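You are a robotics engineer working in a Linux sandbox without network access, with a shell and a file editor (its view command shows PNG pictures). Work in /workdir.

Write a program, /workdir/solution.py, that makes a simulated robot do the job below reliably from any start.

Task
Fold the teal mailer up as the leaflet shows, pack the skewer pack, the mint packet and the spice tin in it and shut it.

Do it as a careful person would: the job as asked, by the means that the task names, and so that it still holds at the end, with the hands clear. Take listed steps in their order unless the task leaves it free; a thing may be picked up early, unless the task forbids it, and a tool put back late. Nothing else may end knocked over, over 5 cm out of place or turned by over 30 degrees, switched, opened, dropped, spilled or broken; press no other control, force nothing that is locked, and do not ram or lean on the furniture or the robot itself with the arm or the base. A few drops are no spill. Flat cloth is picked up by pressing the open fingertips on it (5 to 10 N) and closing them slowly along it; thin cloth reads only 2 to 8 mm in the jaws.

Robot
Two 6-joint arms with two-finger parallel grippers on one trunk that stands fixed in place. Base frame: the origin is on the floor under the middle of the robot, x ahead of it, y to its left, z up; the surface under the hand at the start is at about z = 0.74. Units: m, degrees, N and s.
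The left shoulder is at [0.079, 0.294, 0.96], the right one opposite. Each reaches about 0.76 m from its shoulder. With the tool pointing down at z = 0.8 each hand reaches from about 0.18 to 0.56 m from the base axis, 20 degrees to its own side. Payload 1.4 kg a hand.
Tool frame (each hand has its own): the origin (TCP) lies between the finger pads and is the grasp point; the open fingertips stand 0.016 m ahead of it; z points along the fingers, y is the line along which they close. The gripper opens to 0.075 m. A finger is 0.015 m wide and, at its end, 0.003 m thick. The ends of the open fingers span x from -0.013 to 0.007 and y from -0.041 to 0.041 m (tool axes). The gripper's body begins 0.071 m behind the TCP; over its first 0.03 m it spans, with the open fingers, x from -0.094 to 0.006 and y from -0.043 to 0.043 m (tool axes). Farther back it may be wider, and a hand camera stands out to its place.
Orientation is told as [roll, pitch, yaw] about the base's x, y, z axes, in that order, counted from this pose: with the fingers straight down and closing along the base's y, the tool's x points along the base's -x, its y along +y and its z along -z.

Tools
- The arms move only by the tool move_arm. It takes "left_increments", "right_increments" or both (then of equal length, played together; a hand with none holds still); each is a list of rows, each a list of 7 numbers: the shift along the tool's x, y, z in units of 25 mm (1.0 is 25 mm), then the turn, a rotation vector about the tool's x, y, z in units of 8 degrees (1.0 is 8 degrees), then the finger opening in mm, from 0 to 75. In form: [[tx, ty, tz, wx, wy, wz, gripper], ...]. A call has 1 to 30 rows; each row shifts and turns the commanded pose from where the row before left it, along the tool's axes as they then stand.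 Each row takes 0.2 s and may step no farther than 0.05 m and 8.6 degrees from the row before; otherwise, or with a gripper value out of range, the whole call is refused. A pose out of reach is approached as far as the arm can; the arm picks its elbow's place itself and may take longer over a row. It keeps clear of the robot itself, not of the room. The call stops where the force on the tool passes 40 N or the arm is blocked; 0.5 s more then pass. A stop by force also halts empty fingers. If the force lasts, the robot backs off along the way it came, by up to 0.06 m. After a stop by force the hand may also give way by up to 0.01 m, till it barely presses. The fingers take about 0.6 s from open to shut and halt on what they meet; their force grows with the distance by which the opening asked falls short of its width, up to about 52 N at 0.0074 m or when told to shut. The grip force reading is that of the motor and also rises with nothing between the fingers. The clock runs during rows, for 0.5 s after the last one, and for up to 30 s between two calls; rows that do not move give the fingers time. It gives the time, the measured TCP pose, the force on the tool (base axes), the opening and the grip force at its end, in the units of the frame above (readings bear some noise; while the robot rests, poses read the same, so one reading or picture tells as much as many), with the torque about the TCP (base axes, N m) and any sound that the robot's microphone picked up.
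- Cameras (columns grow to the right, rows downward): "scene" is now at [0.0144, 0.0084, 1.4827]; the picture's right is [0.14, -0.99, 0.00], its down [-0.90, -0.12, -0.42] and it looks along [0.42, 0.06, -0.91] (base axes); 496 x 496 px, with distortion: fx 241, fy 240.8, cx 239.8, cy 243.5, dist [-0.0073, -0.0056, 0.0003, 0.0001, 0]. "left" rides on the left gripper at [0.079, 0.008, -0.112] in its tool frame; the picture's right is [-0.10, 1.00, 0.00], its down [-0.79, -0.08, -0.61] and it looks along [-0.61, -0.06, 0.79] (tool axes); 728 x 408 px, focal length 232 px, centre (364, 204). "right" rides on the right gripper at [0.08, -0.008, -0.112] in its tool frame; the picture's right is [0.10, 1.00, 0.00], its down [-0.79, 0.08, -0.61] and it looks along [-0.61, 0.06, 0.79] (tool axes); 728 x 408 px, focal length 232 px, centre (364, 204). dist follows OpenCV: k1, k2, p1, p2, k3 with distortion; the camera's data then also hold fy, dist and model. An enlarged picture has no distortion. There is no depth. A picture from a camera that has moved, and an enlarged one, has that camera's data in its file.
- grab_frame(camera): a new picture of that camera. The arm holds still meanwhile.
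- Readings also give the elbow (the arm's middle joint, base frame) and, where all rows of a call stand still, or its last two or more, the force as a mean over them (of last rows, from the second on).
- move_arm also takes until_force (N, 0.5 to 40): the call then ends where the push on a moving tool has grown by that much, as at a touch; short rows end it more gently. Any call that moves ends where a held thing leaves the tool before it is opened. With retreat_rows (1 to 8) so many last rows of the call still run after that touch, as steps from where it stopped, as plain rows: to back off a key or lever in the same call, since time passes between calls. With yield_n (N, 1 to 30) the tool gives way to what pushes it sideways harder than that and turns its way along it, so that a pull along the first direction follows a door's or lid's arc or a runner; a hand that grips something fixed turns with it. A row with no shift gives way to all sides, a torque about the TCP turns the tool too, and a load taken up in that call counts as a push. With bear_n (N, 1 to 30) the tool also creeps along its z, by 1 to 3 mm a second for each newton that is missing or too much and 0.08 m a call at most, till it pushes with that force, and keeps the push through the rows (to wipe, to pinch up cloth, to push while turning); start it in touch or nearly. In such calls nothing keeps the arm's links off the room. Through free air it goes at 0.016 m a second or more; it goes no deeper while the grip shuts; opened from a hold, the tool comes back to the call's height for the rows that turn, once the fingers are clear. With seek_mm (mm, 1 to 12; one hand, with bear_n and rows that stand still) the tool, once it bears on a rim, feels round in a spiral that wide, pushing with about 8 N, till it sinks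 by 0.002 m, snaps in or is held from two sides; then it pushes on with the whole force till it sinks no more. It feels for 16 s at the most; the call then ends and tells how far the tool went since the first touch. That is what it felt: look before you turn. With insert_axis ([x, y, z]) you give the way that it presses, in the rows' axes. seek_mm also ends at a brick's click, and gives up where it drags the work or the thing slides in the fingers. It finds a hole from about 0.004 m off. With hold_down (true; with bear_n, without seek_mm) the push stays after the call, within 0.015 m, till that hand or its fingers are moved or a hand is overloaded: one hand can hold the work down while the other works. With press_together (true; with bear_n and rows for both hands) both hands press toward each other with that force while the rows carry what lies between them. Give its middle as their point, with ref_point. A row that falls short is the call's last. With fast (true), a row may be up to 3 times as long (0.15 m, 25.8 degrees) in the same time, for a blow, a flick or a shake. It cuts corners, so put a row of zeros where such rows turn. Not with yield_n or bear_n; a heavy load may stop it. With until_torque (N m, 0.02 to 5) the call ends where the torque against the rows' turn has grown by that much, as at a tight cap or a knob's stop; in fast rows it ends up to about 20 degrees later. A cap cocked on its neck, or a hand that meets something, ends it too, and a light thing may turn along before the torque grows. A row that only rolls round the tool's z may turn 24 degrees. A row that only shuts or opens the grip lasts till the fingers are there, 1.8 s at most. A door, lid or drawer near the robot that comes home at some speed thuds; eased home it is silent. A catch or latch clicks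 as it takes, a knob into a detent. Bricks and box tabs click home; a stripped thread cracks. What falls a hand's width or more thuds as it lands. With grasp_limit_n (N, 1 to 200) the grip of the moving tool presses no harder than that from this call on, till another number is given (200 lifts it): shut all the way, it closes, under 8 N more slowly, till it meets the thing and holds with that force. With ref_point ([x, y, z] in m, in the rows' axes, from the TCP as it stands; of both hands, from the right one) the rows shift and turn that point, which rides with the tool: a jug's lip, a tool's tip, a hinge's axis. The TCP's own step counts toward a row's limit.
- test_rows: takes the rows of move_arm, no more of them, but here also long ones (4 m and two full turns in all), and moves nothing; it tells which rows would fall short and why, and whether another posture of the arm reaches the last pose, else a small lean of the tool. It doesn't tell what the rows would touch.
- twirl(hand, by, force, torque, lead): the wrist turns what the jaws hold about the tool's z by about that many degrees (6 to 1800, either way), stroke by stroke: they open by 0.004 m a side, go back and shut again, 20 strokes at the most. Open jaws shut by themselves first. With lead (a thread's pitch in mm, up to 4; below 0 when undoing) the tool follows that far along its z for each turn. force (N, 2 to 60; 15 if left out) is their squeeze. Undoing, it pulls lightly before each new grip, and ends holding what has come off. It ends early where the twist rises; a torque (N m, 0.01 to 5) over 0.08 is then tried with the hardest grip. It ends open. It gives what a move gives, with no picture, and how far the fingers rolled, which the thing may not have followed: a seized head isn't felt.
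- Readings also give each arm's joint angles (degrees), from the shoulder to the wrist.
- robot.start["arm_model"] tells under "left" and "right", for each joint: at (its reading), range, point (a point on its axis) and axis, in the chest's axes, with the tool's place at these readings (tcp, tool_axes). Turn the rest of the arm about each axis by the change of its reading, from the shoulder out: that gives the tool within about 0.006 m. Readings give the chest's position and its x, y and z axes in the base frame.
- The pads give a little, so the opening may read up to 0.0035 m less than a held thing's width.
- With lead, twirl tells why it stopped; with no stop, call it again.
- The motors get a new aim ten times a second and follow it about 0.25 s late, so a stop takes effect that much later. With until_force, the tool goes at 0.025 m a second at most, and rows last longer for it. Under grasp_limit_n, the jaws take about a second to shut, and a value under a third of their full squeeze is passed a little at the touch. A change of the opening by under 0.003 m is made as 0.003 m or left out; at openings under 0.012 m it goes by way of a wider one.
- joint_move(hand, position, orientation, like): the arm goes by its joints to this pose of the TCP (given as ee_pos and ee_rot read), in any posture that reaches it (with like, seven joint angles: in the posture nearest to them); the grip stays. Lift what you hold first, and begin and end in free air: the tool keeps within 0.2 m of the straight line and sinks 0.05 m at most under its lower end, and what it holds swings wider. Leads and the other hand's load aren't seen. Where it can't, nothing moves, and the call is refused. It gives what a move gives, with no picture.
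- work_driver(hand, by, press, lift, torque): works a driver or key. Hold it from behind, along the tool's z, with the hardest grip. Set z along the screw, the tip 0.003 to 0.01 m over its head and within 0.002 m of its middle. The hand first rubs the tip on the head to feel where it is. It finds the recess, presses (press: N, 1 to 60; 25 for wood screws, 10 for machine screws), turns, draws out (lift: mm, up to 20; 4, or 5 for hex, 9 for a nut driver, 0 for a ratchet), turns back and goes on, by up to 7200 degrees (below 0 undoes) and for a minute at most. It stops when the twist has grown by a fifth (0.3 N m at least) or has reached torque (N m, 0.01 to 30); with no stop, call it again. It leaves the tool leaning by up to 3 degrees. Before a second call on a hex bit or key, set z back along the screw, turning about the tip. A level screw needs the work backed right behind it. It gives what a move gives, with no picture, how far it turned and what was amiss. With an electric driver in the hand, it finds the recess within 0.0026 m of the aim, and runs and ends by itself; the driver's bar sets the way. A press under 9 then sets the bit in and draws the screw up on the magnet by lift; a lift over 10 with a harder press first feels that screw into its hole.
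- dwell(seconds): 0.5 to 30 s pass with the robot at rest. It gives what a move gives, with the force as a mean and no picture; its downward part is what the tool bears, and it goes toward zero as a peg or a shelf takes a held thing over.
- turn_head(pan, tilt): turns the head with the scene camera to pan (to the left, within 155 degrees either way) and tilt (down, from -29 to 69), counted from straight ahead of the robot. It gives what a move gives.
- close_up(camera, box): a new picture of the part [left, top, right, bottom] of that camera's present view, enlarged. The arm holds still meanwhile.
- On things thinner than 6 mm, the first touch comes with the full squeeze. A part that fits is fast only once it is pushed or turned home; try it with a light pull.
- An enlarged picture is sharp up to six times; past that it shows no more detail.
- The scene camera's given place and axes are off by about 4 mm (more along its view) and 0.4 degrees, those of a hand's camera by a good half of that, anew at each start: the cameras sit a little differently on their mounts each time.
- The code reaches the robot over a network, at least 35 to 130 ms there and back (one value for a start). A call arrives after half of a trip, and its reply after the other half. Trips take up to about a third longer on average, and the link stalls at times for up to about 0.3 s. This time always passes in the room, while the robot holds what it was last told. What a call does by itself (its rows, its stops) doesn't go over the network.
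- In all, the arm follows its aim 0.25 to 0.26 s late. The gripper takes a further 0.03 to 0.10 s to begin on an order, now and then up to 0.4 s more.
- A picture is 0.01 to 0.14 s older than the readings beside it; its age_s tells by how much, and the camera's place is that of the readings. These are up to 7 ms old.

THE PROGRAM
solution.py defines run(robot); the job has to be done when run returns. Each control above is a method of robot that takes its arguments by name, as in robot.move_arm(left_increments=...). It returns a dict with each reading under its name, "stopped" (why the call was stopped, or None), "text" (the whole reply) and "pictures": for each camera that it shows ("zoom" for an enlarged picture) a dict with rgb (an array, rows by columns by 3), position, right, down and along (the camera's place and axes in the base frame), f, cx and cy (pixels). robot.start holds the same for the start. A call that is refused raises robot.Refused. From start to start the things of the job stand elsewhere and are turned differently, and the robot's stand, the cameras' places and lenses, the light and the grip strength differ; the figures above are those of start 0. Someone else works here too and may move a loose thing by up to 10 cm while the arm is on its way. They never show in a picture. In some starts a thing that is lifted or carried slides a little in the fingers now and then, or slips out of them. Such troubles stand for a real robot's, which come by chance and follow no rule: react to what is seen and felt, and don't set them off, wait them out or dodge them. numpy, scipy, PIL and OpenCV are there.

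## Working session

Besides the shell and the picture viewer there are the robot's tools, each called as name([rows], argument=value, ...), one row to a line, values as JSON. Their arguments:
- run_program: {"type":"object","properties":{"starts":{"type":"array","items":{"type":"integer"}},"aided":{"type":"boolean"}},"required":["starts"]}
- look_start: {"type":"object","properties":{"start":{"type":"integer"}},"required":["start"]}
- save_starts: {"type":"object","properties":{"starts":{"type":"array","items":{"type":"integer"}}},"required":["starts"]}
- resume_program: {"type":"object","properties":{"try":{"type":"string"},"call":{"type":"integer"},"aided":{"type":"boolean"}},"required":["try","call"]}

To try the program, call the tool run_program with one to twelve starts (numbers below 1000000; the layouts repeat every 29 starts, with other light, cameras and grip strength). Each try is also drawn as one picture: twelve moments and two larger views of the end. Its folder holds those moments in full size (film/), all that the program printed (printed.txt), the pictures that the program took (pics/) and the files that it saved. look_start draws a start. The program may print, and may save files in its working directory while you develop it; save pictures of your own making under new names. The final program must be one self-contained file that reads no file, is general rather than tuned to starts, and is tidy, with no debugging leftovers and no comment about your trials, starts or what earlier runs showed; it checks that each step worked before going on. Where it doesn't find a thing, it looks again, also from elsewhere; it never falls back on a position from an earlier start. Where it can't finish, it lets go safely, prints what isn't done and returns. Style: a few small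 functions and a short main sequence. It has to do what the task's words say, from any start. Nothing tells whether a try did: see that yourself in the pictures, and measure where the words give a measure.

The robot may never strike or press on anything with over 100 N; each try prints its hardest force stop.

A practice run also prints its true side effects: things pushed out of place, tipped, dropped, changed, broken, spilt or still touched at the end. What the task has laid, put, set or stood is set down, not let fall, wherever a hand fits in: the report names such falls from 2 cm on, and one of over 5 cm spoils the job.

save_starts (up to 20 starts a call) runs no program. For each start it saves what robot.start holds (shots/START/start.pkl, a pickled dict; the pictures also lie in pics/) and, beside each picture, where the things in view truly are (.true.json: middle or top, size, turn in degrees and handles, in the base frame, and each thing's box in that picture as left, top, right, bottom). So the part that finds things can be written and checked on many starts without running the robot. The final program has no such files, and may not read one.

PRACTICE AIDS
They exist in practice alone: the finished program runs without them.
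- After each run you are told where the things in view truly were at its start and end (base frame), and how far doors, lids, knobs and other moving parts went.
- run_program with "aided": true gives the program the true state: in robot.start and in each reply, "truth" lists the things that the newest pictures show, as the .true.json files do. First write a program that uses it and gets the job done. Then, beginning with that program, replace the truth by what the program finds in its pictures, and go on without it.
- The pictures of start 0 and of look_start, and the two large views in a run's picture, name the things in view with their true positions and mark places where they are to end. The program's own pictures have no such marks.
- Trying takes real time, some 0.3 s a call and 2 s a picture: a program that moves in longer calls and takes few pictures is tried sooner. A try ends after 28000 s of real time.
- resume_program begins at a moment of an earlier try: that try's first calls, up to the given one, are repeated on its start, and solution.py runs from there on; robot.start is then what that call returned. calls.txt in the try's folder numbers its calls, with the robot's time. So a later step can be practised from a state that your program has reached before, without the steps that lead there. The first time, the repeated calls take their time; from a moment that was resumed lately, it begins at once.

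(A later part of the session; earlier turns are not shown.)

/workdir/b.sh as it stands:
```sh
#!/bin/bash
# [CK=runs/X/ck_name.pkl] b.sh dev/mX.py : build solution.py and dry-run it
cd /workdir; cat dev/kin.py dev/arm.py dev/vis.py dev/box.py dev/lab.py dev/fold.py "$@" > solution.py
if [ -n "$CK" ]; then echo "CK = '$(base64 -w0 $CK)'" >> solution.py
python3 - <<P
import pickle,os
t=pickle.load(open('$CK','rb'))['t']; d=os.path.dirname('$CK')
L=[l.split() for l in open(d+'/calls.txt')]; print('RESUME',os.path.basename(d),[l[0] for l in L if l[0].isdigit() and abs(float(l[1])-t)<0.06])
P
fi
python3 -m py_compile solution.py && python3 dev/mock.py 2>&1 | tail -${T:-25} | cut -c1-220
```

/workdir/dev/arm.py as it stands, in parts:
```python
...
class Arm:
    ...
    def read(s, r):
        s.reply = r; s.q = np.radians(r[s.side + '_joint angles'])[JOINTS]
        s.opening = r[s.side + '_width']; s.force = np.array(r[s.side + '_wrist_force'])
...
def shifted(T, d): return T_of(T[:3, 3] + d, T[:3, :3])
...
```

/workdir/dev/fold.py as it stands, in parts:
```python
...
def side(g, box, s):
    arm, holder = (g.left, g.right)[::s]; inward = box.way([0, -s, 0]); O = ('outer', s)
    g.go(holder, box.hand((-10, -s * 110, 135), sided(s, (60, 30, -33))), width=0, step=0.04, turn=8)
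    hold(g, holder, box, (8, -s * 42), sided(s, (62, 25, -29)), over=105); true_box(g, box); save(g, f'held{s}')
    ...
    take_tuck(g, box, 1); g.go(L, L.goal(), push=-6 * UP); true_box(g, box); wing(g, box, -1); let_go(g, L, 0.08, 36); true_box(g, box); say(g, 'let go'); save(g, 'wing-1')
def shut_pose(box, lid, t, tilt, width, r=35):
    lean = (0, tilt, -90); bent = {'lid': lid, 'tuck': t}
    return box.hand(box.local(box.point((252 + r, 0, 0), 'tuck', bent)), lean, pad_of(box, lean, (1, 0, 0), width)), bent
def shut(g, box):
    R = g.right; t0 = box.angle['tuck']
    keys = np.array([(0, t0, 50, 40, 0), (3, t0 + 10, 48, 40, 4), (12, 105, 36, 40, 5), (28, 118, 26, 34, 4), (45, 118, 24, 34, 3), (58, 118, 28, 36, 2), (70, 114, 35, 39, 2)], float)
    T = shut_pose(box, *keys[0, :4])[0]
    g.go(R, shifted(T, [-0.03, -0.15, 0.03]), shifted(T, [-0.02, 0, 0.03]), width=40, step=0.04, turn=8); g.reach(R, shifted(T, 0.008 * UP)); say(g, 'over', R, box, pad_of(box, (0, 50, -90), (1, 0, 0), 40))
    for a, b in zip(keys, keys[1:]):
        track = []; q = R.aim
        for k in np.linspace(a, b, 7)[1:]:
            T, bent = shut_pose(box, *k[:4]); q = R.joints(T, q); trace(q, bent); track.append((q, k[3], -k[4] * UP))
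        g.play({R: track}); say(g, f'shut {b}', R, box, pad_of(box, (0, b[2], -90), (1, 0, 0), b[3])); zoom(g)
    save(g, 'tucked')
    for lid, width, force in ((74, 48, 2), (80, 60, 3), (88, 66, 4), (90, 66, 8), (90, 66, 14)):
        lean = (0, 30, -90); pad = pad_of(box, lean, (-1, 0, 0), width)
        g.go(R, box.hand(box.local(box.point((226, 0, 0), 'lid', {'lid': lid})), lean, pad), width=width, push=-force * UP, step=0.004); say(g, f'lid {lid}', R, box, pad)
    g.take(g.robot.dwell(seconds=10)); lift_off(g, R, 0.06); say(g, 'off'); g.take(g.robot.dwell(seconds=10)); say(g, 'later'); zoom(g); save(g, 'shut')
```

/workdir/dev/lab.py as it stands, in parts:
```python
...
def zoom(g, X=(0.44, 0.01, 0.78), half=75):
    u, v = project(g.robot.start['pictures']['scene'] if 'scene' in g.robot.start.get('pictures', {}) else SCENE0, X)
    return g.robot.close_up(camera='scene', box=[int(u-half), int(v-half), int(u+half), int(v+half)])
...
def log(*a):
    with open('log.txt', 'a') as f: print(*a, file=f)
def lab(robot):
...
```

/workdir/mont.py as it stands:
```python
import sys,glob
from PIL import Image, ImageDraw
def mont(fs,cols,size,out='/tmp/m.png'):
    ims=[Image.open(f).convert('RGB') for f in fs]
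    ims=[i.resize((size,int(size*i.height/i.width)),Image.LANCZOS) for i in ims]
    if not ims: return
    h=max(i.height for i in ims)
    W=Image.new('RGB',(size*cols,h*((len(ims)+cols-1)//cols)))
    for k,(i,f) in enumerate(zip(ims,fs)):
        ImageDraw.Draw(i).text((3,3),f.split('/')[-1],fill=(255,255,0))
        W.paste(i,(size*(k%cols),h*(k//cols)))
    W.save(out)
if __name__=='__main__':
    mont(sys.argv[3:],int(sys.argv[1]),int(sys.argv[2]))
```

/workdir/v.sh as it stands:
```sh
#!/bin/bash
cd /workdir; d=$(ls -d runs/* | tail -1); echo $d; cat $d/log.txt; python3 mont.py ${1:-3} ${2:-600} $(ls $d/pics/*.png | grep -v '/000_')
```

```bash
cd /workdir && ./v.sh 5 330 | cut -c1-130
```

```text
runs/061_start0
510 around lO=90 lT=85 lI=94 lW=12 rBE=90 rO=90 rT=90 rI=90 x=436 yaw=3 | p67,-62,235 e-1,0,1 r0,0,0 F-8,2,0 w35.4 
512 pinch  | p68,-62,236 e-1,0,2 r0,0,0 F-9,2,1 w2.2 
514 go lid=8 tuck=15 | p27,-64,229 e-10,-2,0 r0,5,0 F4,-2,6 w2.2 
515 go tuck=54 y=-2 yaw=4 tilt=5 | p19,-64,213 e-3,-2,-2 r0,1,1 F0,-3,9 w2.2 
517 go lid=7 tuck=86 rFE=90 tilt=6 | p15,-64,193 e-1,-2,-1 r0,0,1 F0,-2,10 w2.2 
518 go back=90 lid=6 tuck=103 x=439 yaw=5 tilt=3 | p16,-64,182 e-2,-2,1 r0,0,1 F-5,-1,8 w2.6 
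525 held lid=4 x=441 yaw=6 tilt=1 | p14,-63,181 e-5,-1,1 r0,-1,2 F-4,-1,9 w2.6 
527 go lid=0 tuck=58 lFE=90 x=439 y=2 yaw=4 | p23,-63,214 e-4,-1,-1 r0,0,1 F-1,2,0 w2.2 
532 before  | p101,134,128 e0,1,1 r0,0,0 F-5,-2,1 
534 go  | p74,137,131 e0,-1,3 r0,0,0 F10,3,-2 
535 go lW=23 | p48,137,131 e-5,-1,3 r0,1,-1 F10,2,-2 
536 go lW=43 | p28,128,131 e-4,0,3 r-1,1,-1 F8,4,-4 
538 go front=89 lW=75 | p13,105,134 e-6,-3,5 r-1,1,-1 F8,3,-3 
539 go lW=106 | p10,80,135 e-6,-5,6 r-1,0,-2 F6,2,-3 
541 go lW=135 | p23,60,137 e-1,-4,9 r-1,-1,-2 F6,2,-4 
542 go lW=158 | p37,49,129 e-1,-2,1 r0,0,-1 F0,2,5 
545 in  | p39,52,126 e1,1,-2 r0,0,1 F0,0,2 
551 held lW=157 | p39,52,126 e1,1,-2 r0,0,1 F1,1,1 
554 go lW=92 | p22,131,123 e-2,1,-6 r1,1,1 F-7,-3,1 
555 free  |  
558 let go  |  
568 around  | p29,62,216 e0,0,1 r0,0,0 F-2,2,3 
569 pinch tuck=55 x=455 tilt=3 | p29,61,215 e1,-1,0 r0,-1,0 F-1,2,3 w2.2 
577 before lid=2 tuck=56 x=448 tilt=0 | p97,-133,130 e1,0,1 r0,0,0 F16,-3,-2 
578 go rW=2 | p67,-139,126 e-3,0,-3 r0,1,0 F13,-3,-3 
580 go rW=14 x=442 y=-1 | p43,-139,125 e-6,-1,-2 r0,1,0 F12,-4,-3 
581 go back=91 rW=41 x=440 yaw=2 | p19,-128,126 e-9,0,-1 r0,2,0 F10,-4,-3 
582 go rW=78 | p2,-105,127 e-13,4,1 r1,2,1 F7,-4,-3 
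584 go rW=109 | p-1,-79,128 e-13,6,2 r1,1,2 F8,-2,-3 
585 go rW=134 x=442 | p12,-60,130 e-8,3,4 r1,0,2 F6,-2,-3 
587 go tuck=57 rW=155 x=444 yaw=4 | p28,-51,124 e-5,0,-3 r0,1,1 F0,-3,3 
589 in back=90 rW=158 | p32,-52,122 e-2,-1,-5 r0,1,-1 F-6,-2,0 
596 held rW=160 | p33,-51,123 e-1,0,-4 r0,0,-1 F-4,-2,-1 
598 go rW=95 | p20,-130,125 e0,-1,-1 r0,0,0 F-8,3,2 
599 free  |  
602 let go  |  
618 over front=90 tuck=60 | p32,1,219 e0,1,-1 r0,0,0 F0,1,4 
620 shut [ 3.  67.2 48.  40.   4. ] lid=5 tuck=81 | p17,0,199 e-5,0,-6 r0,2,1 F6,6,2 
622 shut [ 12. 105.  36.  40.   5.] back=91 lid=15 tuck=108 lI=95 | p0,0,171 e-4,0,-3 r0,1,0 F-8,-8,2 
624 shut [ 28. 118.  26.  34.   4.] lid=30 tuck=109 x=447 | p-22,0,150 e-6,0,0 r0,1,0 F-9,-8,3 
626 shut [ 45. 118.  24.  34.   3.] lid=46 tuck=102 x=453 y=1 | p-37,1,129 e-1,1,6 r1,0,0 F-2,0,9 
628 shut [ 58. 118.  28.  36.   2.] lid=66 tuck=86 x=461 y=-2 | p-48,-1,100 e-3,-1,0 r0,1,0 F6,7,2 w34.1 
630 shut [ 70. 114.  35.  39.   2.] lid=76 tuck=77 x=463 | p-54,-2,76 e-3,-2,-1 r1,1,0 F2,2,4 w37.4 
631 lid 74 lid=74 tuck=64 tilt=3 | p-26,-1,103 e4,-1,4 r1,-1,-1 F2,-1,-4 
632 lid 80 lid=84 tuck=63 x=460 tilt=0 | p-29,-3,85 e3,-3,-4 r1,0,-1 F3,0,5 w60.5 
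634 lid 88 lid=86 tuck=55 | p-27,-3,81 e6,-3,5 r0,-2,-1 F1,0,8 
635 lid 90 front=91 lid=87 tuck=50 | p-28,-3,78 e5,-3,5 r0,-2,-1 F-2,-3,12 
635 lid 90 tuck=48 | p-28,-3,77 e5,-3,4 r0,-2,-1 F-2,-1,18 
648 off lid=57 tuck=58 |  
659 later lid=56 |  
```

```bash
cd /workdir && python3 mont.py 4 400 $(ls runs/061_start0/pics/*.png | grep -v '/000_' | tail -8)
```

```text
(no output)
```

View /tmp/m.png

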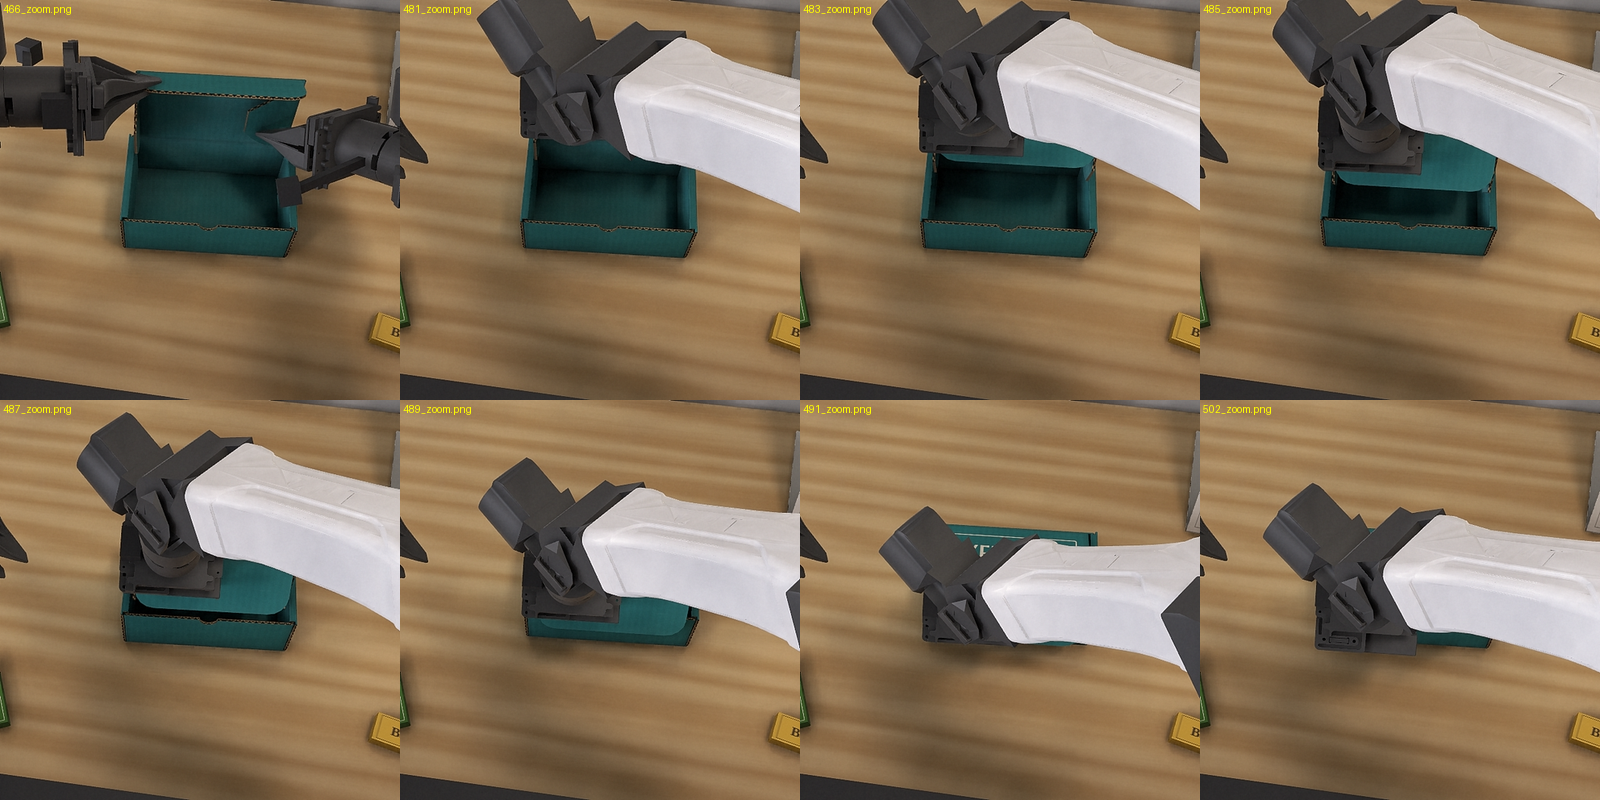

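```bash
cd /workdir
python3 - <<'E'
s=open('dev/fold.py').read()
a=s.index("    keys = np.array([(0, t0, 50"); b=s.index("    T = shut_pose(box, *keys[0, :4])[0]")
s=s[:a]+"    keys = np.array([(0, t0, 50, 52, 0), (3, t0 + 10, 48, 52, 4), (12, 105, 30, 52, 5), (26, 112, 10, 46, 5), (30, 118, 10, 36, 5), (45, 118, 22, 36, 3), (58, 118, 33, 36, 2), (67, 114, 40, 39, 2)], float)\n"+s[b:]
s=s.replace("def shut_pose(box, lid, t, tilt, width, r=35)","def shut_pose(box, lid, t, tilt, width, r=42)").replace("shifted(T, [-0.02, 0, 0.03]), width=40,","shifted(T, [-0.02, 0, 0.03]), width=52,")
s=s.replace("b[3])); zoom(g)\n","b[3]))\n")
open('dev/fold.py','w').write(s)
E
cat > dev/m1.py <<'E'
def run(robot):
    g, L, R, box = lab(robot); log(box.angle, box.place[:3, 3] * 1000)
    shut(g, box)
E
CK=runs/061_start0/ck_ready.pkl ./b.sh dev/m1.py
```

```text
RESUME 061_start0 ['411']
mock ok 49 s
```

resume_program(try="061_start0", call=411, aided=true)

```text
start 0: the program ran to its end; ended at 664 s after 26 calls; force stops 0; side effects: none; picture: runs/062_start0/film.png
truly, at the start (base frame, m): teal mailer middle [0.424, 0.016, 0.741], turned -90.0 degrees; skewer pack middle [0.3, -0.295, 0.748], turned -112.0 degrees; teal mailer inside top [0.428, 0.016, 0.743], turned -90.0 degrees; mint packet middle [0.284, 0.262, 0.748], turned -157.0 degrees; spice tin middle [0.228, 0.411, 0.748], turned -64.0 degrees; teal mailer left front ear middle [0.329, 0.144, 0.741], turned to -0.0 degrees (shut 90.0, open 0.0); teal mailer front wall middle [0.327, 0.017, 0.741], turned to 0.0 degrees (shut 90.0, open 0.0); teal mailer right front ear middle [0.327, -0.111, 0.741], turned to -0.0 degrees (shut 90.0, open 0.0); teal mailer left wall top middle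 [0.425, 0.194, 0.741], turned to 0.0 degrees (shut 90.0, open 0.0); teal mailer left inner wall middle [0.425, 0.232, 0.741], turned to 0.0 degrees (shut 90.0, open 0.0); teal mailer left outer wall middle [0.425, 0.155, 0.741], turned to 0.0 degrees (shut 90.0, open 0.0); teal mailer right outer wall middle [0.423, -0.123, 0.741], turned to 0.0 degrees (shut 90.0, open 0.0); teal mailer right wall top middle [0.423, -0.162, 0.741], turned to 0.0 degrees (shut 90.0, open 0.0); teal mailer left back ear middle [0.52, 0.143, 0.741], turned to 0.0 degrees (shut 90.0, open 0.0); teal mailer right inner wall middle [0.422, -0.2, 0.741], turned to 0.0 degrees (shut 90.0, open 0.0); teal mailer right back ear middle [0.519, -0.112, 0.741], turned to 0.0 degrees (shut 90.0, open 0.0)
truly, at the end (base frame, m): teal mailer middle [0.437, -0.005, 0.741], turned -86.0 degrees; skewer pack middle [0.289, -0.294, 0.748], turned -104.0 degrees; teal mailer inside top [0.441, -0.005, 0.743], turned -86.0 degrees; mint packet middle [0.284, 0.262, 0.748], turned -157.0 degrees; spice tin middle [0.228, 0.411, 0.748], turned -64.0 degrees; teal mailer lid middle [0.437, -0.005, 0.81], turned to 91.2 degrees (shut 90.0, open 0.0); teal mailer front wall middle [0.375, -0.01, 0.777], turned to 89.3 degrees (shut 90.0, open 0.0); teal mailer tuck flap middle [0.378, -0.009, 0.776], turned to 88.4 degrees (shut 90.0, open 0.0); teal mailer left wall top middle [0.43, 0.095, 0.813], turned to 84.7 degrees (shut 90.0, open 0.0); teal mailer right wall top middle [0.444, -0.105, 0.813], turned to 89.7 degrees (shut 90.0, open 0.0); teal mailer left lid wing middle [0.432, 0.086, 0.784], turned to 92.0 degrees (shut 90.0, open 0.0); teal mailer left inner wall middle [0.43, 0.091, 0.778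], turned to 94.7 degrees (shut 90.0, open 0.0); teal mailer right lid wing middle [0.444, -0.095, 0.784], turned to 94.5 degrees (shut 90.0, open 0.0); teal mailer right front ear middle [0.41, -0.107, 0.776], turned to 89.5 degrees (shut 90.0, open 0.0); teal mailer left outer wall middle [0.43, 0.098, 0.777], turned to 89.6 degrees (shut 90.0, open 0.0); teal mailer back wall middle [0.498, -0.001, 0.777], turned to 91.0 degrees (shut 90.0, open 0.0)
truly, parts that move: teal mailer left front ear turns from 90 (shut) to 0 (open) degrees: -0 at the start, -0 to -0 on the way, -0 at the end; teal mailer front wall turns from 90 (shut) to 0 (open) degrees: 0 at the start, 0 to 89.5 on the way, 89.3 at the end; teal mailer right front ear turns from 90 (shut) to 0 (open) degrees: -0 at the start, -0 to 89.6 on the way, 89.5 at the end; teal mailer left wall top turns from 90 (shut) to 0 (open) degrees: 0 at the start, 0 to 85 on the way, 84.7 at the end; teal mailer left inner wall turns from 90 (shut) to 0 (open) degrees: 0 at the start, 0 to 94.7 on the way, 94.7 at the end; teal mailer left outer wall turns from 90 (shut) to 0 (open) degrees: 0 at the start, 0 to 89.6 on the way, 89.6 at the end; teal mailer right outer wall turns from 90 (shut) to 0 (open) degrees: 0 at the start, 0 to 89.6 on the way, 89.6 at the end; teal mailer right wall top turns from 90 (shut) to 0 (open) degrees: 0 at the start, 0 to 89.8 on the way, 89.7 at the end
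```

```bash
cd /workdir && ./v.sh 5 330 | cut -c1-150
```

```text
runs/062_start0
{'base': 0.0, 'front': 89, 'back': 90.2, 'lid': 1.0, 'tuck': 57.2, ('front ear', 1): 89.5, ('back ear', 1): 89.5, ('wing', 1): 92.1, ('outer', 1): 89.
618 over front=90 back=90 tuck=60 lO=90 lT=85 lI=94 lW=92 rT=90 rI=90 rW=95 x=444 yaw=4 | p27,-1,223 e-3,-1,-5 r-1,1,0 F8,9,3 
620 shut [ 3.  67.2 48.  52.   4. ] lid=6 tuck=89 lI=95 | p8,0,193 e-7,0,-15 r0,2,1 F5,8,3 
622 shut [ 12. 105.  30.  52.   5.] back=91 lid=16 tuck=110 | p-6,0,166 e-4,0,-5 r0,1,0 F-9,-8,1 
624 shut [ 26. 112.  10.  46.   5.] lid=19 tuck=118 rW=94 | p-14,3,150 e7,3,1 r1,-2,0 F-9,-9,1 w46.6 
STOP stopped in row 6 (right hand): the held thing left the tool; the commanded pose is now the [] [(array([ 44. ,  51.3,  49.2,  71.3,  95. , -52.1])
629 shut [ 30. 118.  10.  36.   5.] lid=29 tuck=126 | p-19,3,142 e4,3,2 r1,-1,0 F-7,-6,4 w35.2 
630 shut [ 45. 118.  22.  36.   3.] lid=49 tuck=125 rFE=90 | p-38,0,117 e-1,0,0 r0,0,0 F6,8,4 w35.2 
632 shut [ 58. 118.  33.  36.   2.] lid=61 | p-46,-1,95 e-1,-1,2 r0,0,0 F4,7,2 w35.2 
634 shut [ 67. 114.  40.  39.   2.] lid=74 tuck=118 y=-2 | p-52,-3,72 e-2,-3,-4 r0,0,0 F1,0,6 w38.1 
636 lid 74 front=89 lid=70 tuck=104 x=441 y=4 | p-23,2,102 e6,2,3 r1,-1,0 F-4,-7,2 
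637 lid 80 lid=82 tuck=96 x=439 y=-3 | p-29,-4,85 e2,-4,-4 r0,0,-1 F2,0,6 
639 lid 88 lid=91 tuck=88 x=437 y=-5 | p-31,-6,73 e2,-6,-3 r0,0,-1 F1,-1,6 w66.4 
640 lid 90  | p-31,-6,71 e2,-6,-1 r-1,-1,-1 F1,1,12 w66.7 
640 lid 90  | p-32,-7,70 e1,-7,-3 r-1,-1,-1 F0,-1,16 w66.9 
653 off  |  
664 later  |  
```

```bash
cd /workdir
cp -r dev dev_mech_backup; cat dev/top.py; python3 - <<'E'
import cv2,glob,json
f=sorted(glob.glob('/workdir/runs/061_start0/pics/*zoom.png'))[0]; print(cv2.imread(f).shape, open(f.replace('.png','.json')).read())
E
python3 mont.py 6 330 $(for i in $(seq 0 17); do echo shots/$i/pics/000_scene.png; done)
```

```text
import sys; sys.path.insert(0,'dev')
from kin import *
exec(open('dev/vis.py').read())
import json
ims=[]
S=300
xs=np.arange(1.0,0.05,-1/S); ys=np.arange(0.75,-0.75,-1/S)
X,Y=np.meshgrid(xs,ys,indexing='ij')
px=lambda p:(int((0.75-p[1])*S),int((1.0-p[0])*S))
P,_,_=outline()
for n in range(int(sys.argv[1]),int(sys.argv[2])):
    s=pickle.load(open(f'shots/{n}/start.pkl','rb')); p=s['pictures']['scene']
    uv=project(p,np.stack([X,Y,0*X+0.74],-1)).astype('f4')
    im=cv2.remap(p['rgb'][...,::-1],uv[...,0],uv[...,1],cv2.INTER_LINEAR).copy()
    T={}
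    for c in ('scene','left','right'):
        for t in json.load(open(f'shots/{n}/pics/000_{c}.true.json'))['things']: T[t['name']]=t
    m=T['teal mailer']; R=rv([0,0,np.radians(m['yaw']+90)])[:2,:2]
    cv2.polylines(im,[np.array([px(R@q+m['centre'][:2]) for q in P])],True,(255,255,0),1)
    cv2.polylines(im,[np.array([px(q+[0.40,0]) for q in P])],True,(255,0,255),1)
    for k in ('skewer pack','mint packet','spice tin'):
        if k in T:
            t=T[k]; R=rv([0,0,np.radians(t['yaw'])])[:2,:2]; a,b=np.array(t['size'][:2])/2
            cv2.polylines(im,[np.array([px(R@q+t['centre'][:2]) for q in np.array([[a,b],[-a,b],[-a,-b],[a,-b]])])],True,(255,255,255),1)
    cv2.putText(im,str(n),(5,20),0,0.7,(0,255,255),2)
    ims.append(im)
while len(ims)%3: ims.append(0*ims[0])
cv2.imwrite('/tmp/m.png',np.vstack([np.hstack(ims[i:i+3]) for i in range(0,len(ims),3)]))
(496, 496, 3) {"position": [0.0142, 0.0083, 1.4827], "right": [0.1371, -0.9906, 0.0], "down": [-0.8993, -0.1244, -0.4193], "along": [0.4153, 0.0575, -0.9079], "f": 794.2, "cx": 191.0, "cy": 335.8, "age_s": 0.047}
```

View /tmp/m.png

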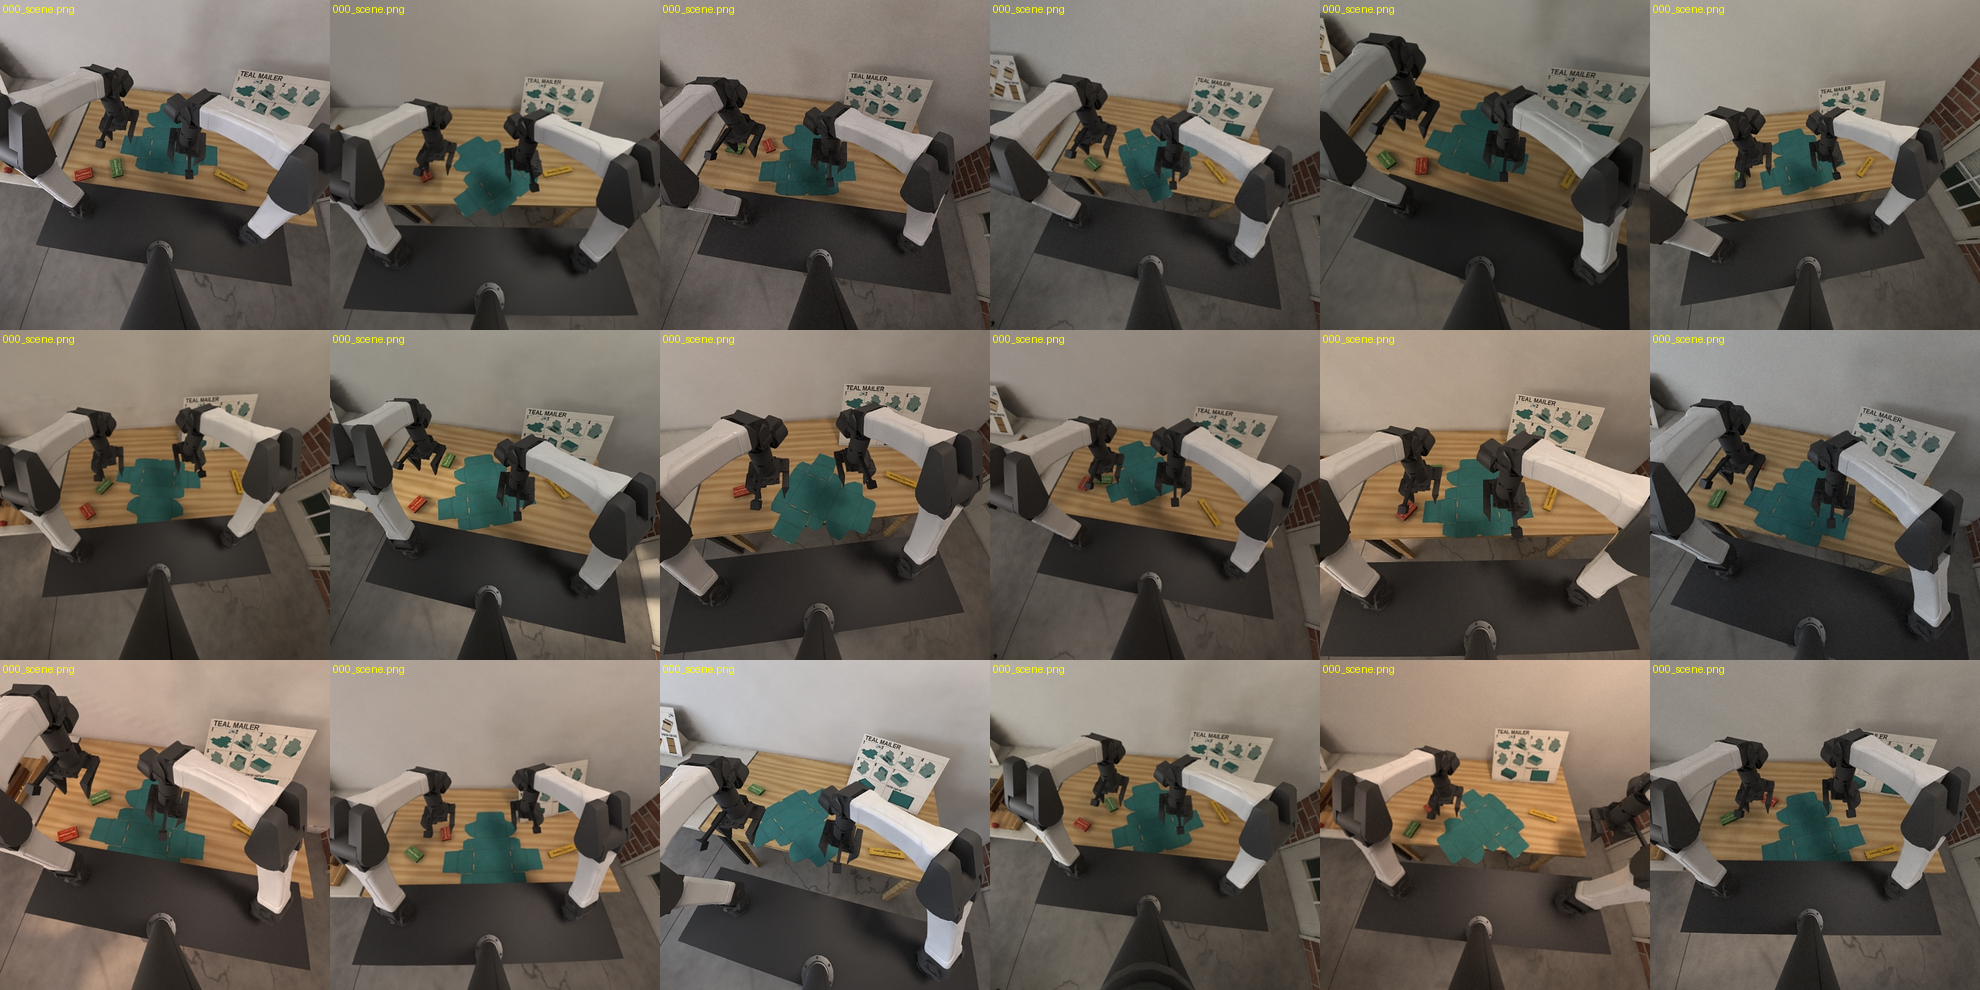

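```bash
cd /workdir && sed -i 's/while len(ims)%3/while len(ims)%4/; s/ims\[i:i+3\]) for i in range(0,len(ims),3)/ims[i:i+4]) for i in range(0,len(ims),4)/; s/q+\[0.40,0\]/q+[0.42,0]/' dev/top.py && python3 dev/top.py 0 16
```

```text
(no output)
```

View /tmp/m.png

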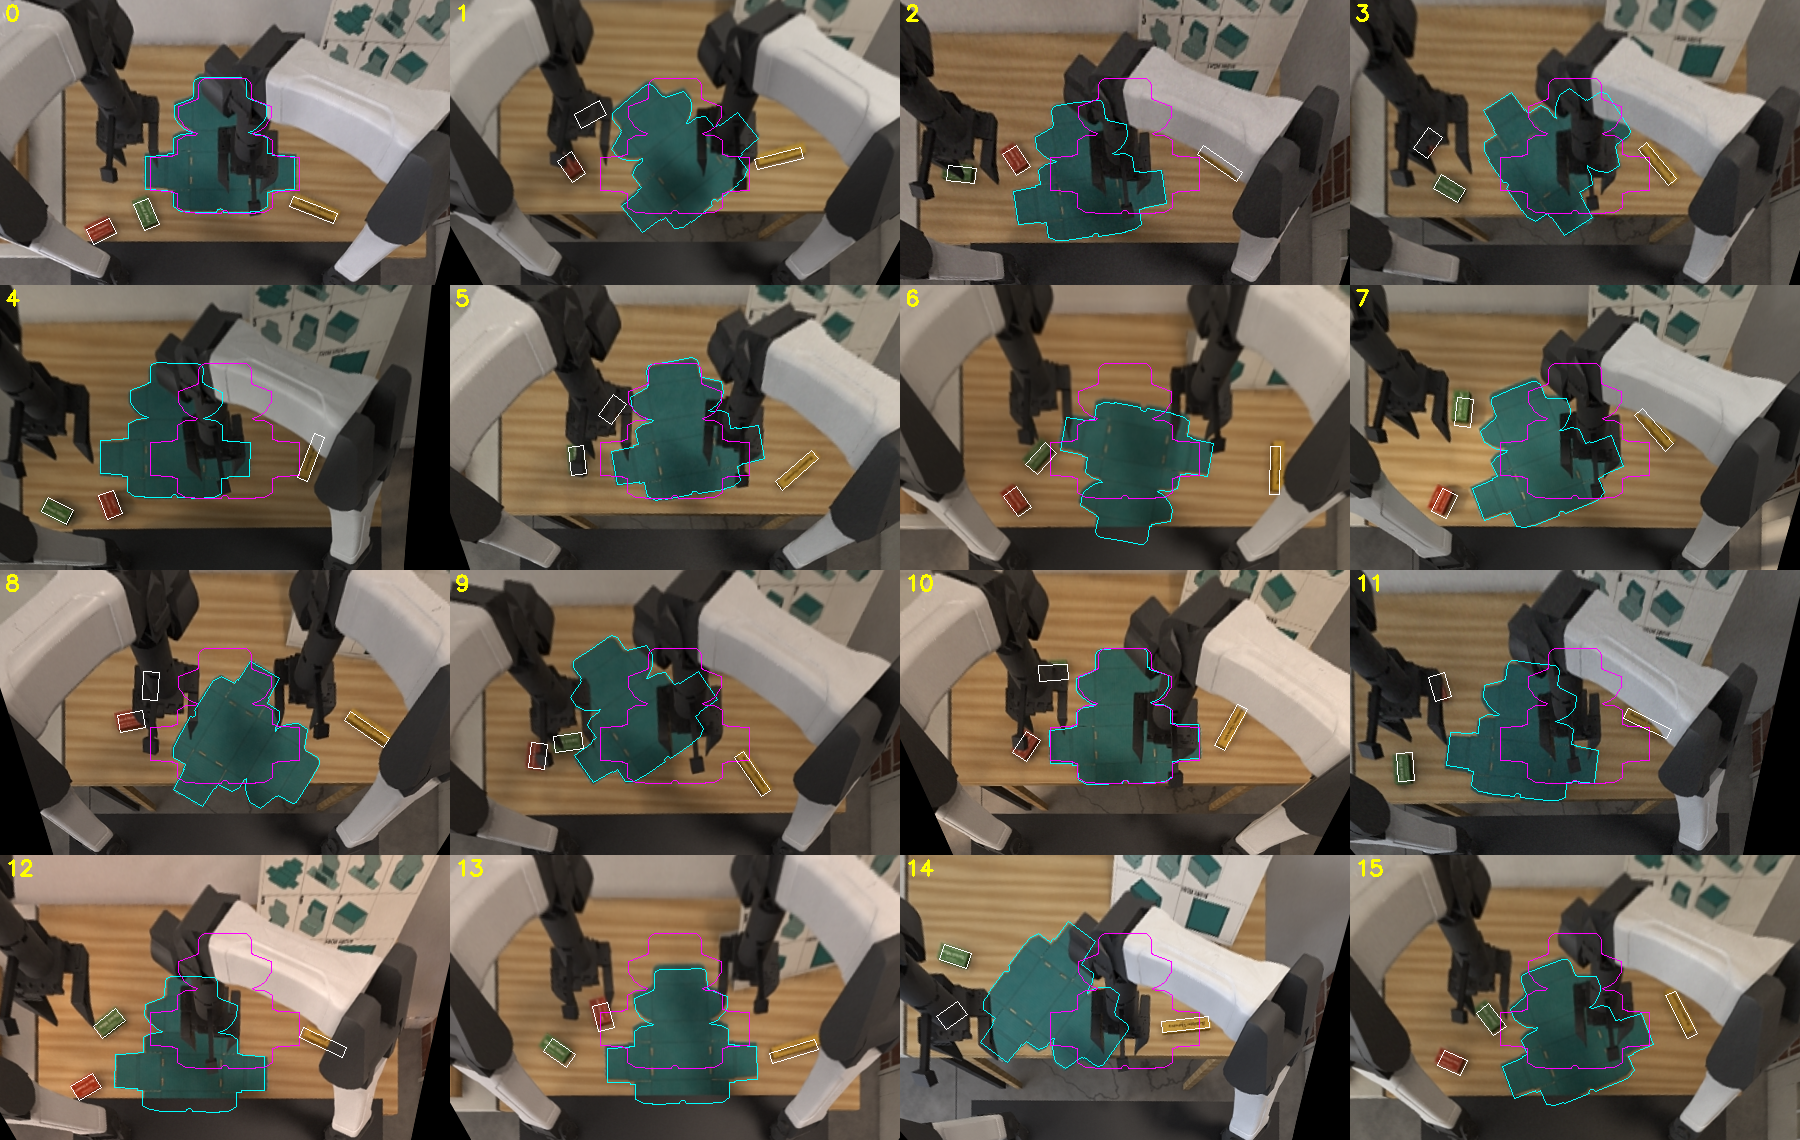

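```bash
cd /workdir
cat dev/an4.py dev/an5.py; python3 - <<'E'
import json,pickle,numpy as np
for n in range(29):
    T={}
    for c in ('scene','left','right'):
        for t in json.load(open(f'/workdir/shots/{n}/pics/000_{c}.true.json'))['things']: T[t['name']]=t
    s=pickle.load(open(f'/workdir/shots/{n}/start.pkl','rb')); p=s['pictures']['scene']
    if n==0: print(T['teal mailer inside'],T['skewer pack'], sorted(T))
    o=f"{n} f{p['f']:.0f} cam{np.round(p['position'],2)} hd{T['teal mailer']['yaw']+90:.0f} z{T['teal mailer']['centre'][2]}"
    for k in ('skewer pack','mint packet','spice tin'):
        if k in T:
            c=T[k]['centre']; sh=np.array([0.06,0.3*np.sign(c[1])]); d=c[:2]-sh
            o+=f" {k[0:2]} {c[0]:.2f},{c[1]:.2f} r{np.linalg.norm(d):.2f}"
    print(o)
E
```

```text
import sys; sys.path.insert(0,'dev')
from kin import *
exec(open('dev/vis.py').read())
from scipy.optimize import least_squares
from scipy.ndimage import map_coordinates, distance_transform_edt as edt
np.set_printoptions(precision=1,suppress=True,linewidth=200)
P,pts,nrm=outline()
res=[]
for run in ['005_start0','005_start5']:
    log=pickle.load(open(f'runs/{run}/log.pkl','rb')); st=log[0][1]
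    tr={t['name']:t for t in st['truth']}; c=tr['teal mailer']['centre']; ax=tr['teal mailer left outer wall']['pivot']; bx=tr['teal mailer right outer wall']['pivot']
    d=np.subtract(tr['teal mailer left inner wall']['handles'][0],tr['teal mailer right inner wall']['handles'][0]); yaw=np.arctan2(d[1],d[0])-np.pi/2
    B=T_of([c[0],c[1],0.7425],rv([0,0,yaw]))
    X=np.c_[pts,0*pts[:,0]]@B[:3,:3].T+B[:3,3]
    ims=[]
    for i,e in enumerate(log):
        if e[0]!='pic': continue
        h=e[1]; p=e[2]['pictures'][h]; r=log[i-1][2]; E=read_pose(r,h)
        t=tealness(p['rgb']); rgb=p['rgb'].astype(int)
        teal=t>0.15; wood=(t<-0.12)
        sd=cv2.GaussianBlur((edt(~teal)-edt(teal)).astype('f4'),(0,0),0.8)
        known=cv2.dilate((~teal&~wood).astype('u1'),np.ones((1,1)))
        gray=cv2.dilate(cv2.morphologyEx(known,cv2.MORPH_OPEN,np.ones((7,7))),np.ones((9,9)))
        C0=cam_T(p)
        def pose(x): 
            D=T_of(E[:3,3]+x[:3],rv(x[3:]))@T_of(-E[:3,3],np.eye(3)); return D@C0
        x=np.zeros(6)
        for sc in (15,6,2,1):
            uv=project(p,X,pose(x)); ok=(uv[:,0]>3)&(uv[:,0]<724)&(uv[:,1]>3)&(uv[:,1]<404)
            ok[ok]&=gray[uv[ok,1].astype(int),uv[ok,0].astype(int)]==0
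            def f(x):
                uv=project(p,X[ok],pose(x))-0.5; return np.r_[map_coordinates(sd,uv.T[::-1],order=1,mode='nearest'),x[:3]*100,x[3:]*10]
            s=least_squares(f,x,loss='cauchy',f_scale=sc,x_scale=[.001]*3+[.005]*3); x=s.x
        q=np.array(r[h+'_joint angles'])[JOINTS]
        print(run,h,q,'dp',x[:3]*1000,'dr',np.degrees(x[3:]),'tool',np.degrees(E[:3,:3].T@x[3:]),ok.sum(),np.median(np.abs(s.fun)).round(2))
        res.append((run,h,r,x))
        im=p['rgb'][...,::-1].copy()
        for u,v in project(p,X,pose(x))[ok]: cv2.circle(im,(int(u),int(v)),1,(0,0,255),-1)
        ims.append(im)
    cv2.imwrite('/tmp/m.png',np.vstack([np.hstack(ims[k:k+2]) for k in (0,4,14)]))
pickle.dump(res,open('/tmp/res.pkl','wb'))
import sys; sys.path.insert(0,'dev')
from kin import *
np.set_printoptions(precision=2,suppress=True,linewidth=200)
res=pickle.load(open('/tmp/res.pkl','rb'))
def grav(ch,q):
    T,P=ch.fk(q,pts=True); _,J=ch.fk(q,True); A=J[3:].T
    coms=[(1,(P[1]+P[2])/2,1.2),(2,(P[2]+P[3])/2,1.0),(3,P[4],0.45),(4,P[5],0.4),(5,(P[5]*.6+T[:3,3]*.4),0.6)]
    return np.array([sum(np.cross(c-P[j],[0,0,-9.81*m])@A[j] for k,c,m in coms if k>=j) for j in range(6)])
for run in ['005_start0','005_start5']:
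    st=pickle.load(open(f'runs/{run}/log.pkl','rb'))[0][1]
    for h in ('left','right'):
        ch=Chain(st,h); R=[r for r in res if r[0]==run and r[1]==h]
        W=np.array([1,1,1,.15,.15,.15])*1000
        for mode in (0,1,2):
            A=[];b=[]
            for _,_,r,x in R:
                q=np.radians(r[h+'_joint angles'])[JOINTS]; T,J=ch.fk(q,True); g=grav(ch,q)
                cols=[J]
                if mode>=1:
                    Rm=T[:3,:3]; cols.append(np.block([[Rm,0*Rm],[0*Rm,Rm]]))
                if mode>=2: cols.append((J*g)[:,1:5]*0.1)
                A.append(np.hstack(cols)*W[:,None]); b.append(x*W)
            A=np.vstack(A); b=np.concatenate(b)
            lam=np.r_[[20]*6,[500]*3,[250]*3,[30]*4][:A.shape[1]]
            s=np.linalg.lstsq(np.vstack([A,np.diag(lam)]),np.r_[b,0*lam],rcond=None)[0]
            e=(b-A@s).reshape(-1,6)/W
            print(run,h,mode,np.degrees(s[:6]),s[6:9]*1000,np.degrees(s[9:]),'rms mm',e[:,:3].std(0)*1000,'deg',np.degrees(e[:,3:].std(0)))
{'name': 'teal mailer inside', 'top': [0.428, 0.016, 0.743], 'size': [0.162, 0.096], 'yaw': -90.0} {'name': 'skewer pack', 'centre': [0.3, -0.295, 0.748], 'size': [0.158, 0.036, 0.016], 'yaw': -112.0, 'tilt': 0, 'foot_top_z': [0.74, 0.756], 'box': [90, 58, 240, 145]} ['mint packet', 'skewer pack', 'spice tin', 'teal mailer', 'teal mailer front wall', 'teal mailer inside', 'teal mailer left back ear', 'teal mailer left front ear', 'teal mailer left inner wall', 'teal mailer left outer wall', 'teal mailer left wall top', 'teal mailer right back ear', 'teal mailer right front ear', 'teal mailer right inner wall', 'teal mailer right outer wall', 'teal mailer right wall top']
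0 f241 cam[0.01 0.01 1.48] hd0 z0.741 sk 0.30,-0.29 r0.24 mi 0.28,0.26 r0.23 sp 0.23,0.41 r0.20
1 f247 cam[0.03 0.   1.49] hd39 z0.741 sk 0.47,-0.35 r0.41 mi 0.62,0.28 r0.56 sp 0.44,0.34 r0.39
2 f231 cam[0.02 0.01 1.49] hd8 z0.741 sk 0.46,-0.32 r0.40 mi 0.42,0.55 r0.43 sp 0.47,0.36 r0.41
3 f221 cam[0.02 0.01 1.49] hd-57 z0.741 sk 0.45,-0.28 r0.39 mi 0.37,0.42 r0.33 sp 0.52,0.49 r0.50
4 f264 cam[0.01 0.02 1.48] hd-1 z0.741 sk 0.43,-0.29 r0.37 mi 0.25,0.56 r0.32 sp 0.27,0.38 r0.22
5 f216 cam[ 0.02 -0.01  1.49] hd10 z0.741 sk 0.38,-0.41 r0.34 mi 0.41,0.33 r0.36 sp 0.58,0.21 r0.53
6 f213 cam[ 0.02 -0.01  1.48] hd170 z0.741 sk 0.38,-0.50 r0.38 mi 0.42,0.28 r0.36 sp 0.28,0.36 r0.23
7 f236 cam[0.02 0.01 1.49] hd21 z0.741 sk 0.52,-0.26 r0.46 mi 0.57,0.37 r0.52 sp 0.27,0.43 r0.25
8 f266 cam[ 0.02 -0.01  1.49] hd239 z0.741 sk 0.47,-0.47 r0.44 mi 0.61,0.25 r0.56 sp 0.49,0.31 r0.44
9 f218 cam[0.02 0.01 1.48] hd34 z0.741 sk 0.32,-0.26 r0.26 mi 0.42,0.35 r0.37 sp 0.38,0.46 r0.36
10 f271 cam[ 0.02 -0.    1.49] hd2 z0.741 sk 0.47,-0.35 r0.42 mi 0.66,0.24 r0.60 sp 0.41,0.33 r0.35
11 f266 cam[0.02 0.02 1.49] hd-7 z0.741 sk 0.49,-0.24 r0.43 mi 0.34,0.56 r0.39 sp 0.61,0.45 r0.57
12 f268 cam[0.01 0.01 1.48] hd-1 z0.741 sk 0.38,-0.33 r0.32 mi 0.44,0.39 r0.39 sp 0.23,0.46 r0.23
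13 f227 cam[ 0.03 -0.    1.49] hd1 z0.741 sk 0.34,-0.40 r0.30 mi 0.34,0.39 r0.29 sp 0.46,0.24 r0.40
14 f263 cam[0.02 0.02 1.49] hd234 z0.741 sk 0.43,-0.20 r0.39 mi 0.66,0.56 r0.66 sp 0.47,0.58 r0.49
15 f221 cam[0.02 0.01 1.48] hd21 z0.741 sk 0.47,-0.35 r0.41 mi 0.45,0.28 r0.39 sp 0.31,0.41 r0.27
16 f224 cam[0.02 0.01 1.49] hd132 z0.741 sk 0.52,-0.32 r0.46 mi 0.37,0.41 r0.33 sp 0.51,0.34 r0.46
17 f236 cam[0.02 0.   1.48] hd14 z0.741 sk 0.23,-0.34 r0.18 mi 0.41,0.43 r0.38 sp 0.53,0.23 r0.47
18 f226 cam[0.02 0.02 1.49] hd215 z0.741 sk 0.45,-0.22 r0.40 mi 0.63,0.36 r0.58 sp 0.28,0.41 r0.25
19 f230 cam[ 0.01 -0.01  1.48] hd-15 z0.741 sk 0.36,-0.49 r0.36 mi 0.31,0.40 r0.27 sp 0.24,0.26 r0.18
20 f240 cam[0.01 0.02 1.48] hd123 z0.741 sk 0.36,-0.25 r0.31 mi 0.61,0.37 r0.56 sp 0.45,0.49 r0.44
21 f248 cam[0.02 0.01 1.49] hd-1 z0.741 sk 0.38,-0.29 r0.32 mi 0.62,0.34 r0.57 sp 0.35,0.50 r0.35
22 f234 cam[ 0.02 -0.    1.49] hd156 z0.741 sk 0.42,-0.38 r0.37 mi 0.50,0.40 r0.45 sp 0.35,0.36 r0.30
23 f218 cam[0.02 0.02 1.49] hd269 z0.741 sk 0.47,-0.17 r0.43 mi 0.51,0.53 r0.50 sp 0.31,0.53 r0.34
24 f246 cam[ 0.02 -0.    1.49] hd154 z0.741 sk 0.49,-0.45 r0.46 mi 0.61,0.28 r0.55 sp 0.46,0.35 r0.40
25 f225 cam[ 0.02 -0.    1.49] hd213 z0.741 sk 0.45,-0.40 r0.40 mi 0.58,0.43 r0.54 sp 0.47,0.42 r0.42
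26 f245 cam[0.02 0.01 1.49] hd-6 z0.741 sk 0.48,-0.35 r0.42 mi 0.49,0.42 r0.45 sp 0.26,0.41 r0.23
27 f249 cam[0.02 0.02 1.49] hd13 z0.741 sk 0.35,-0.19 r0.31 mi 0.51,0.43 r0.47 sp 0.38,0.53 r0.39
28 f218 cam[ 0.03 -0.    1.5 ] hd1 z0.741 sk 0.40,-0.39 r0.35 mi 0.59,0.40 r0.54 sp 0.42,0.41 r0.38
```

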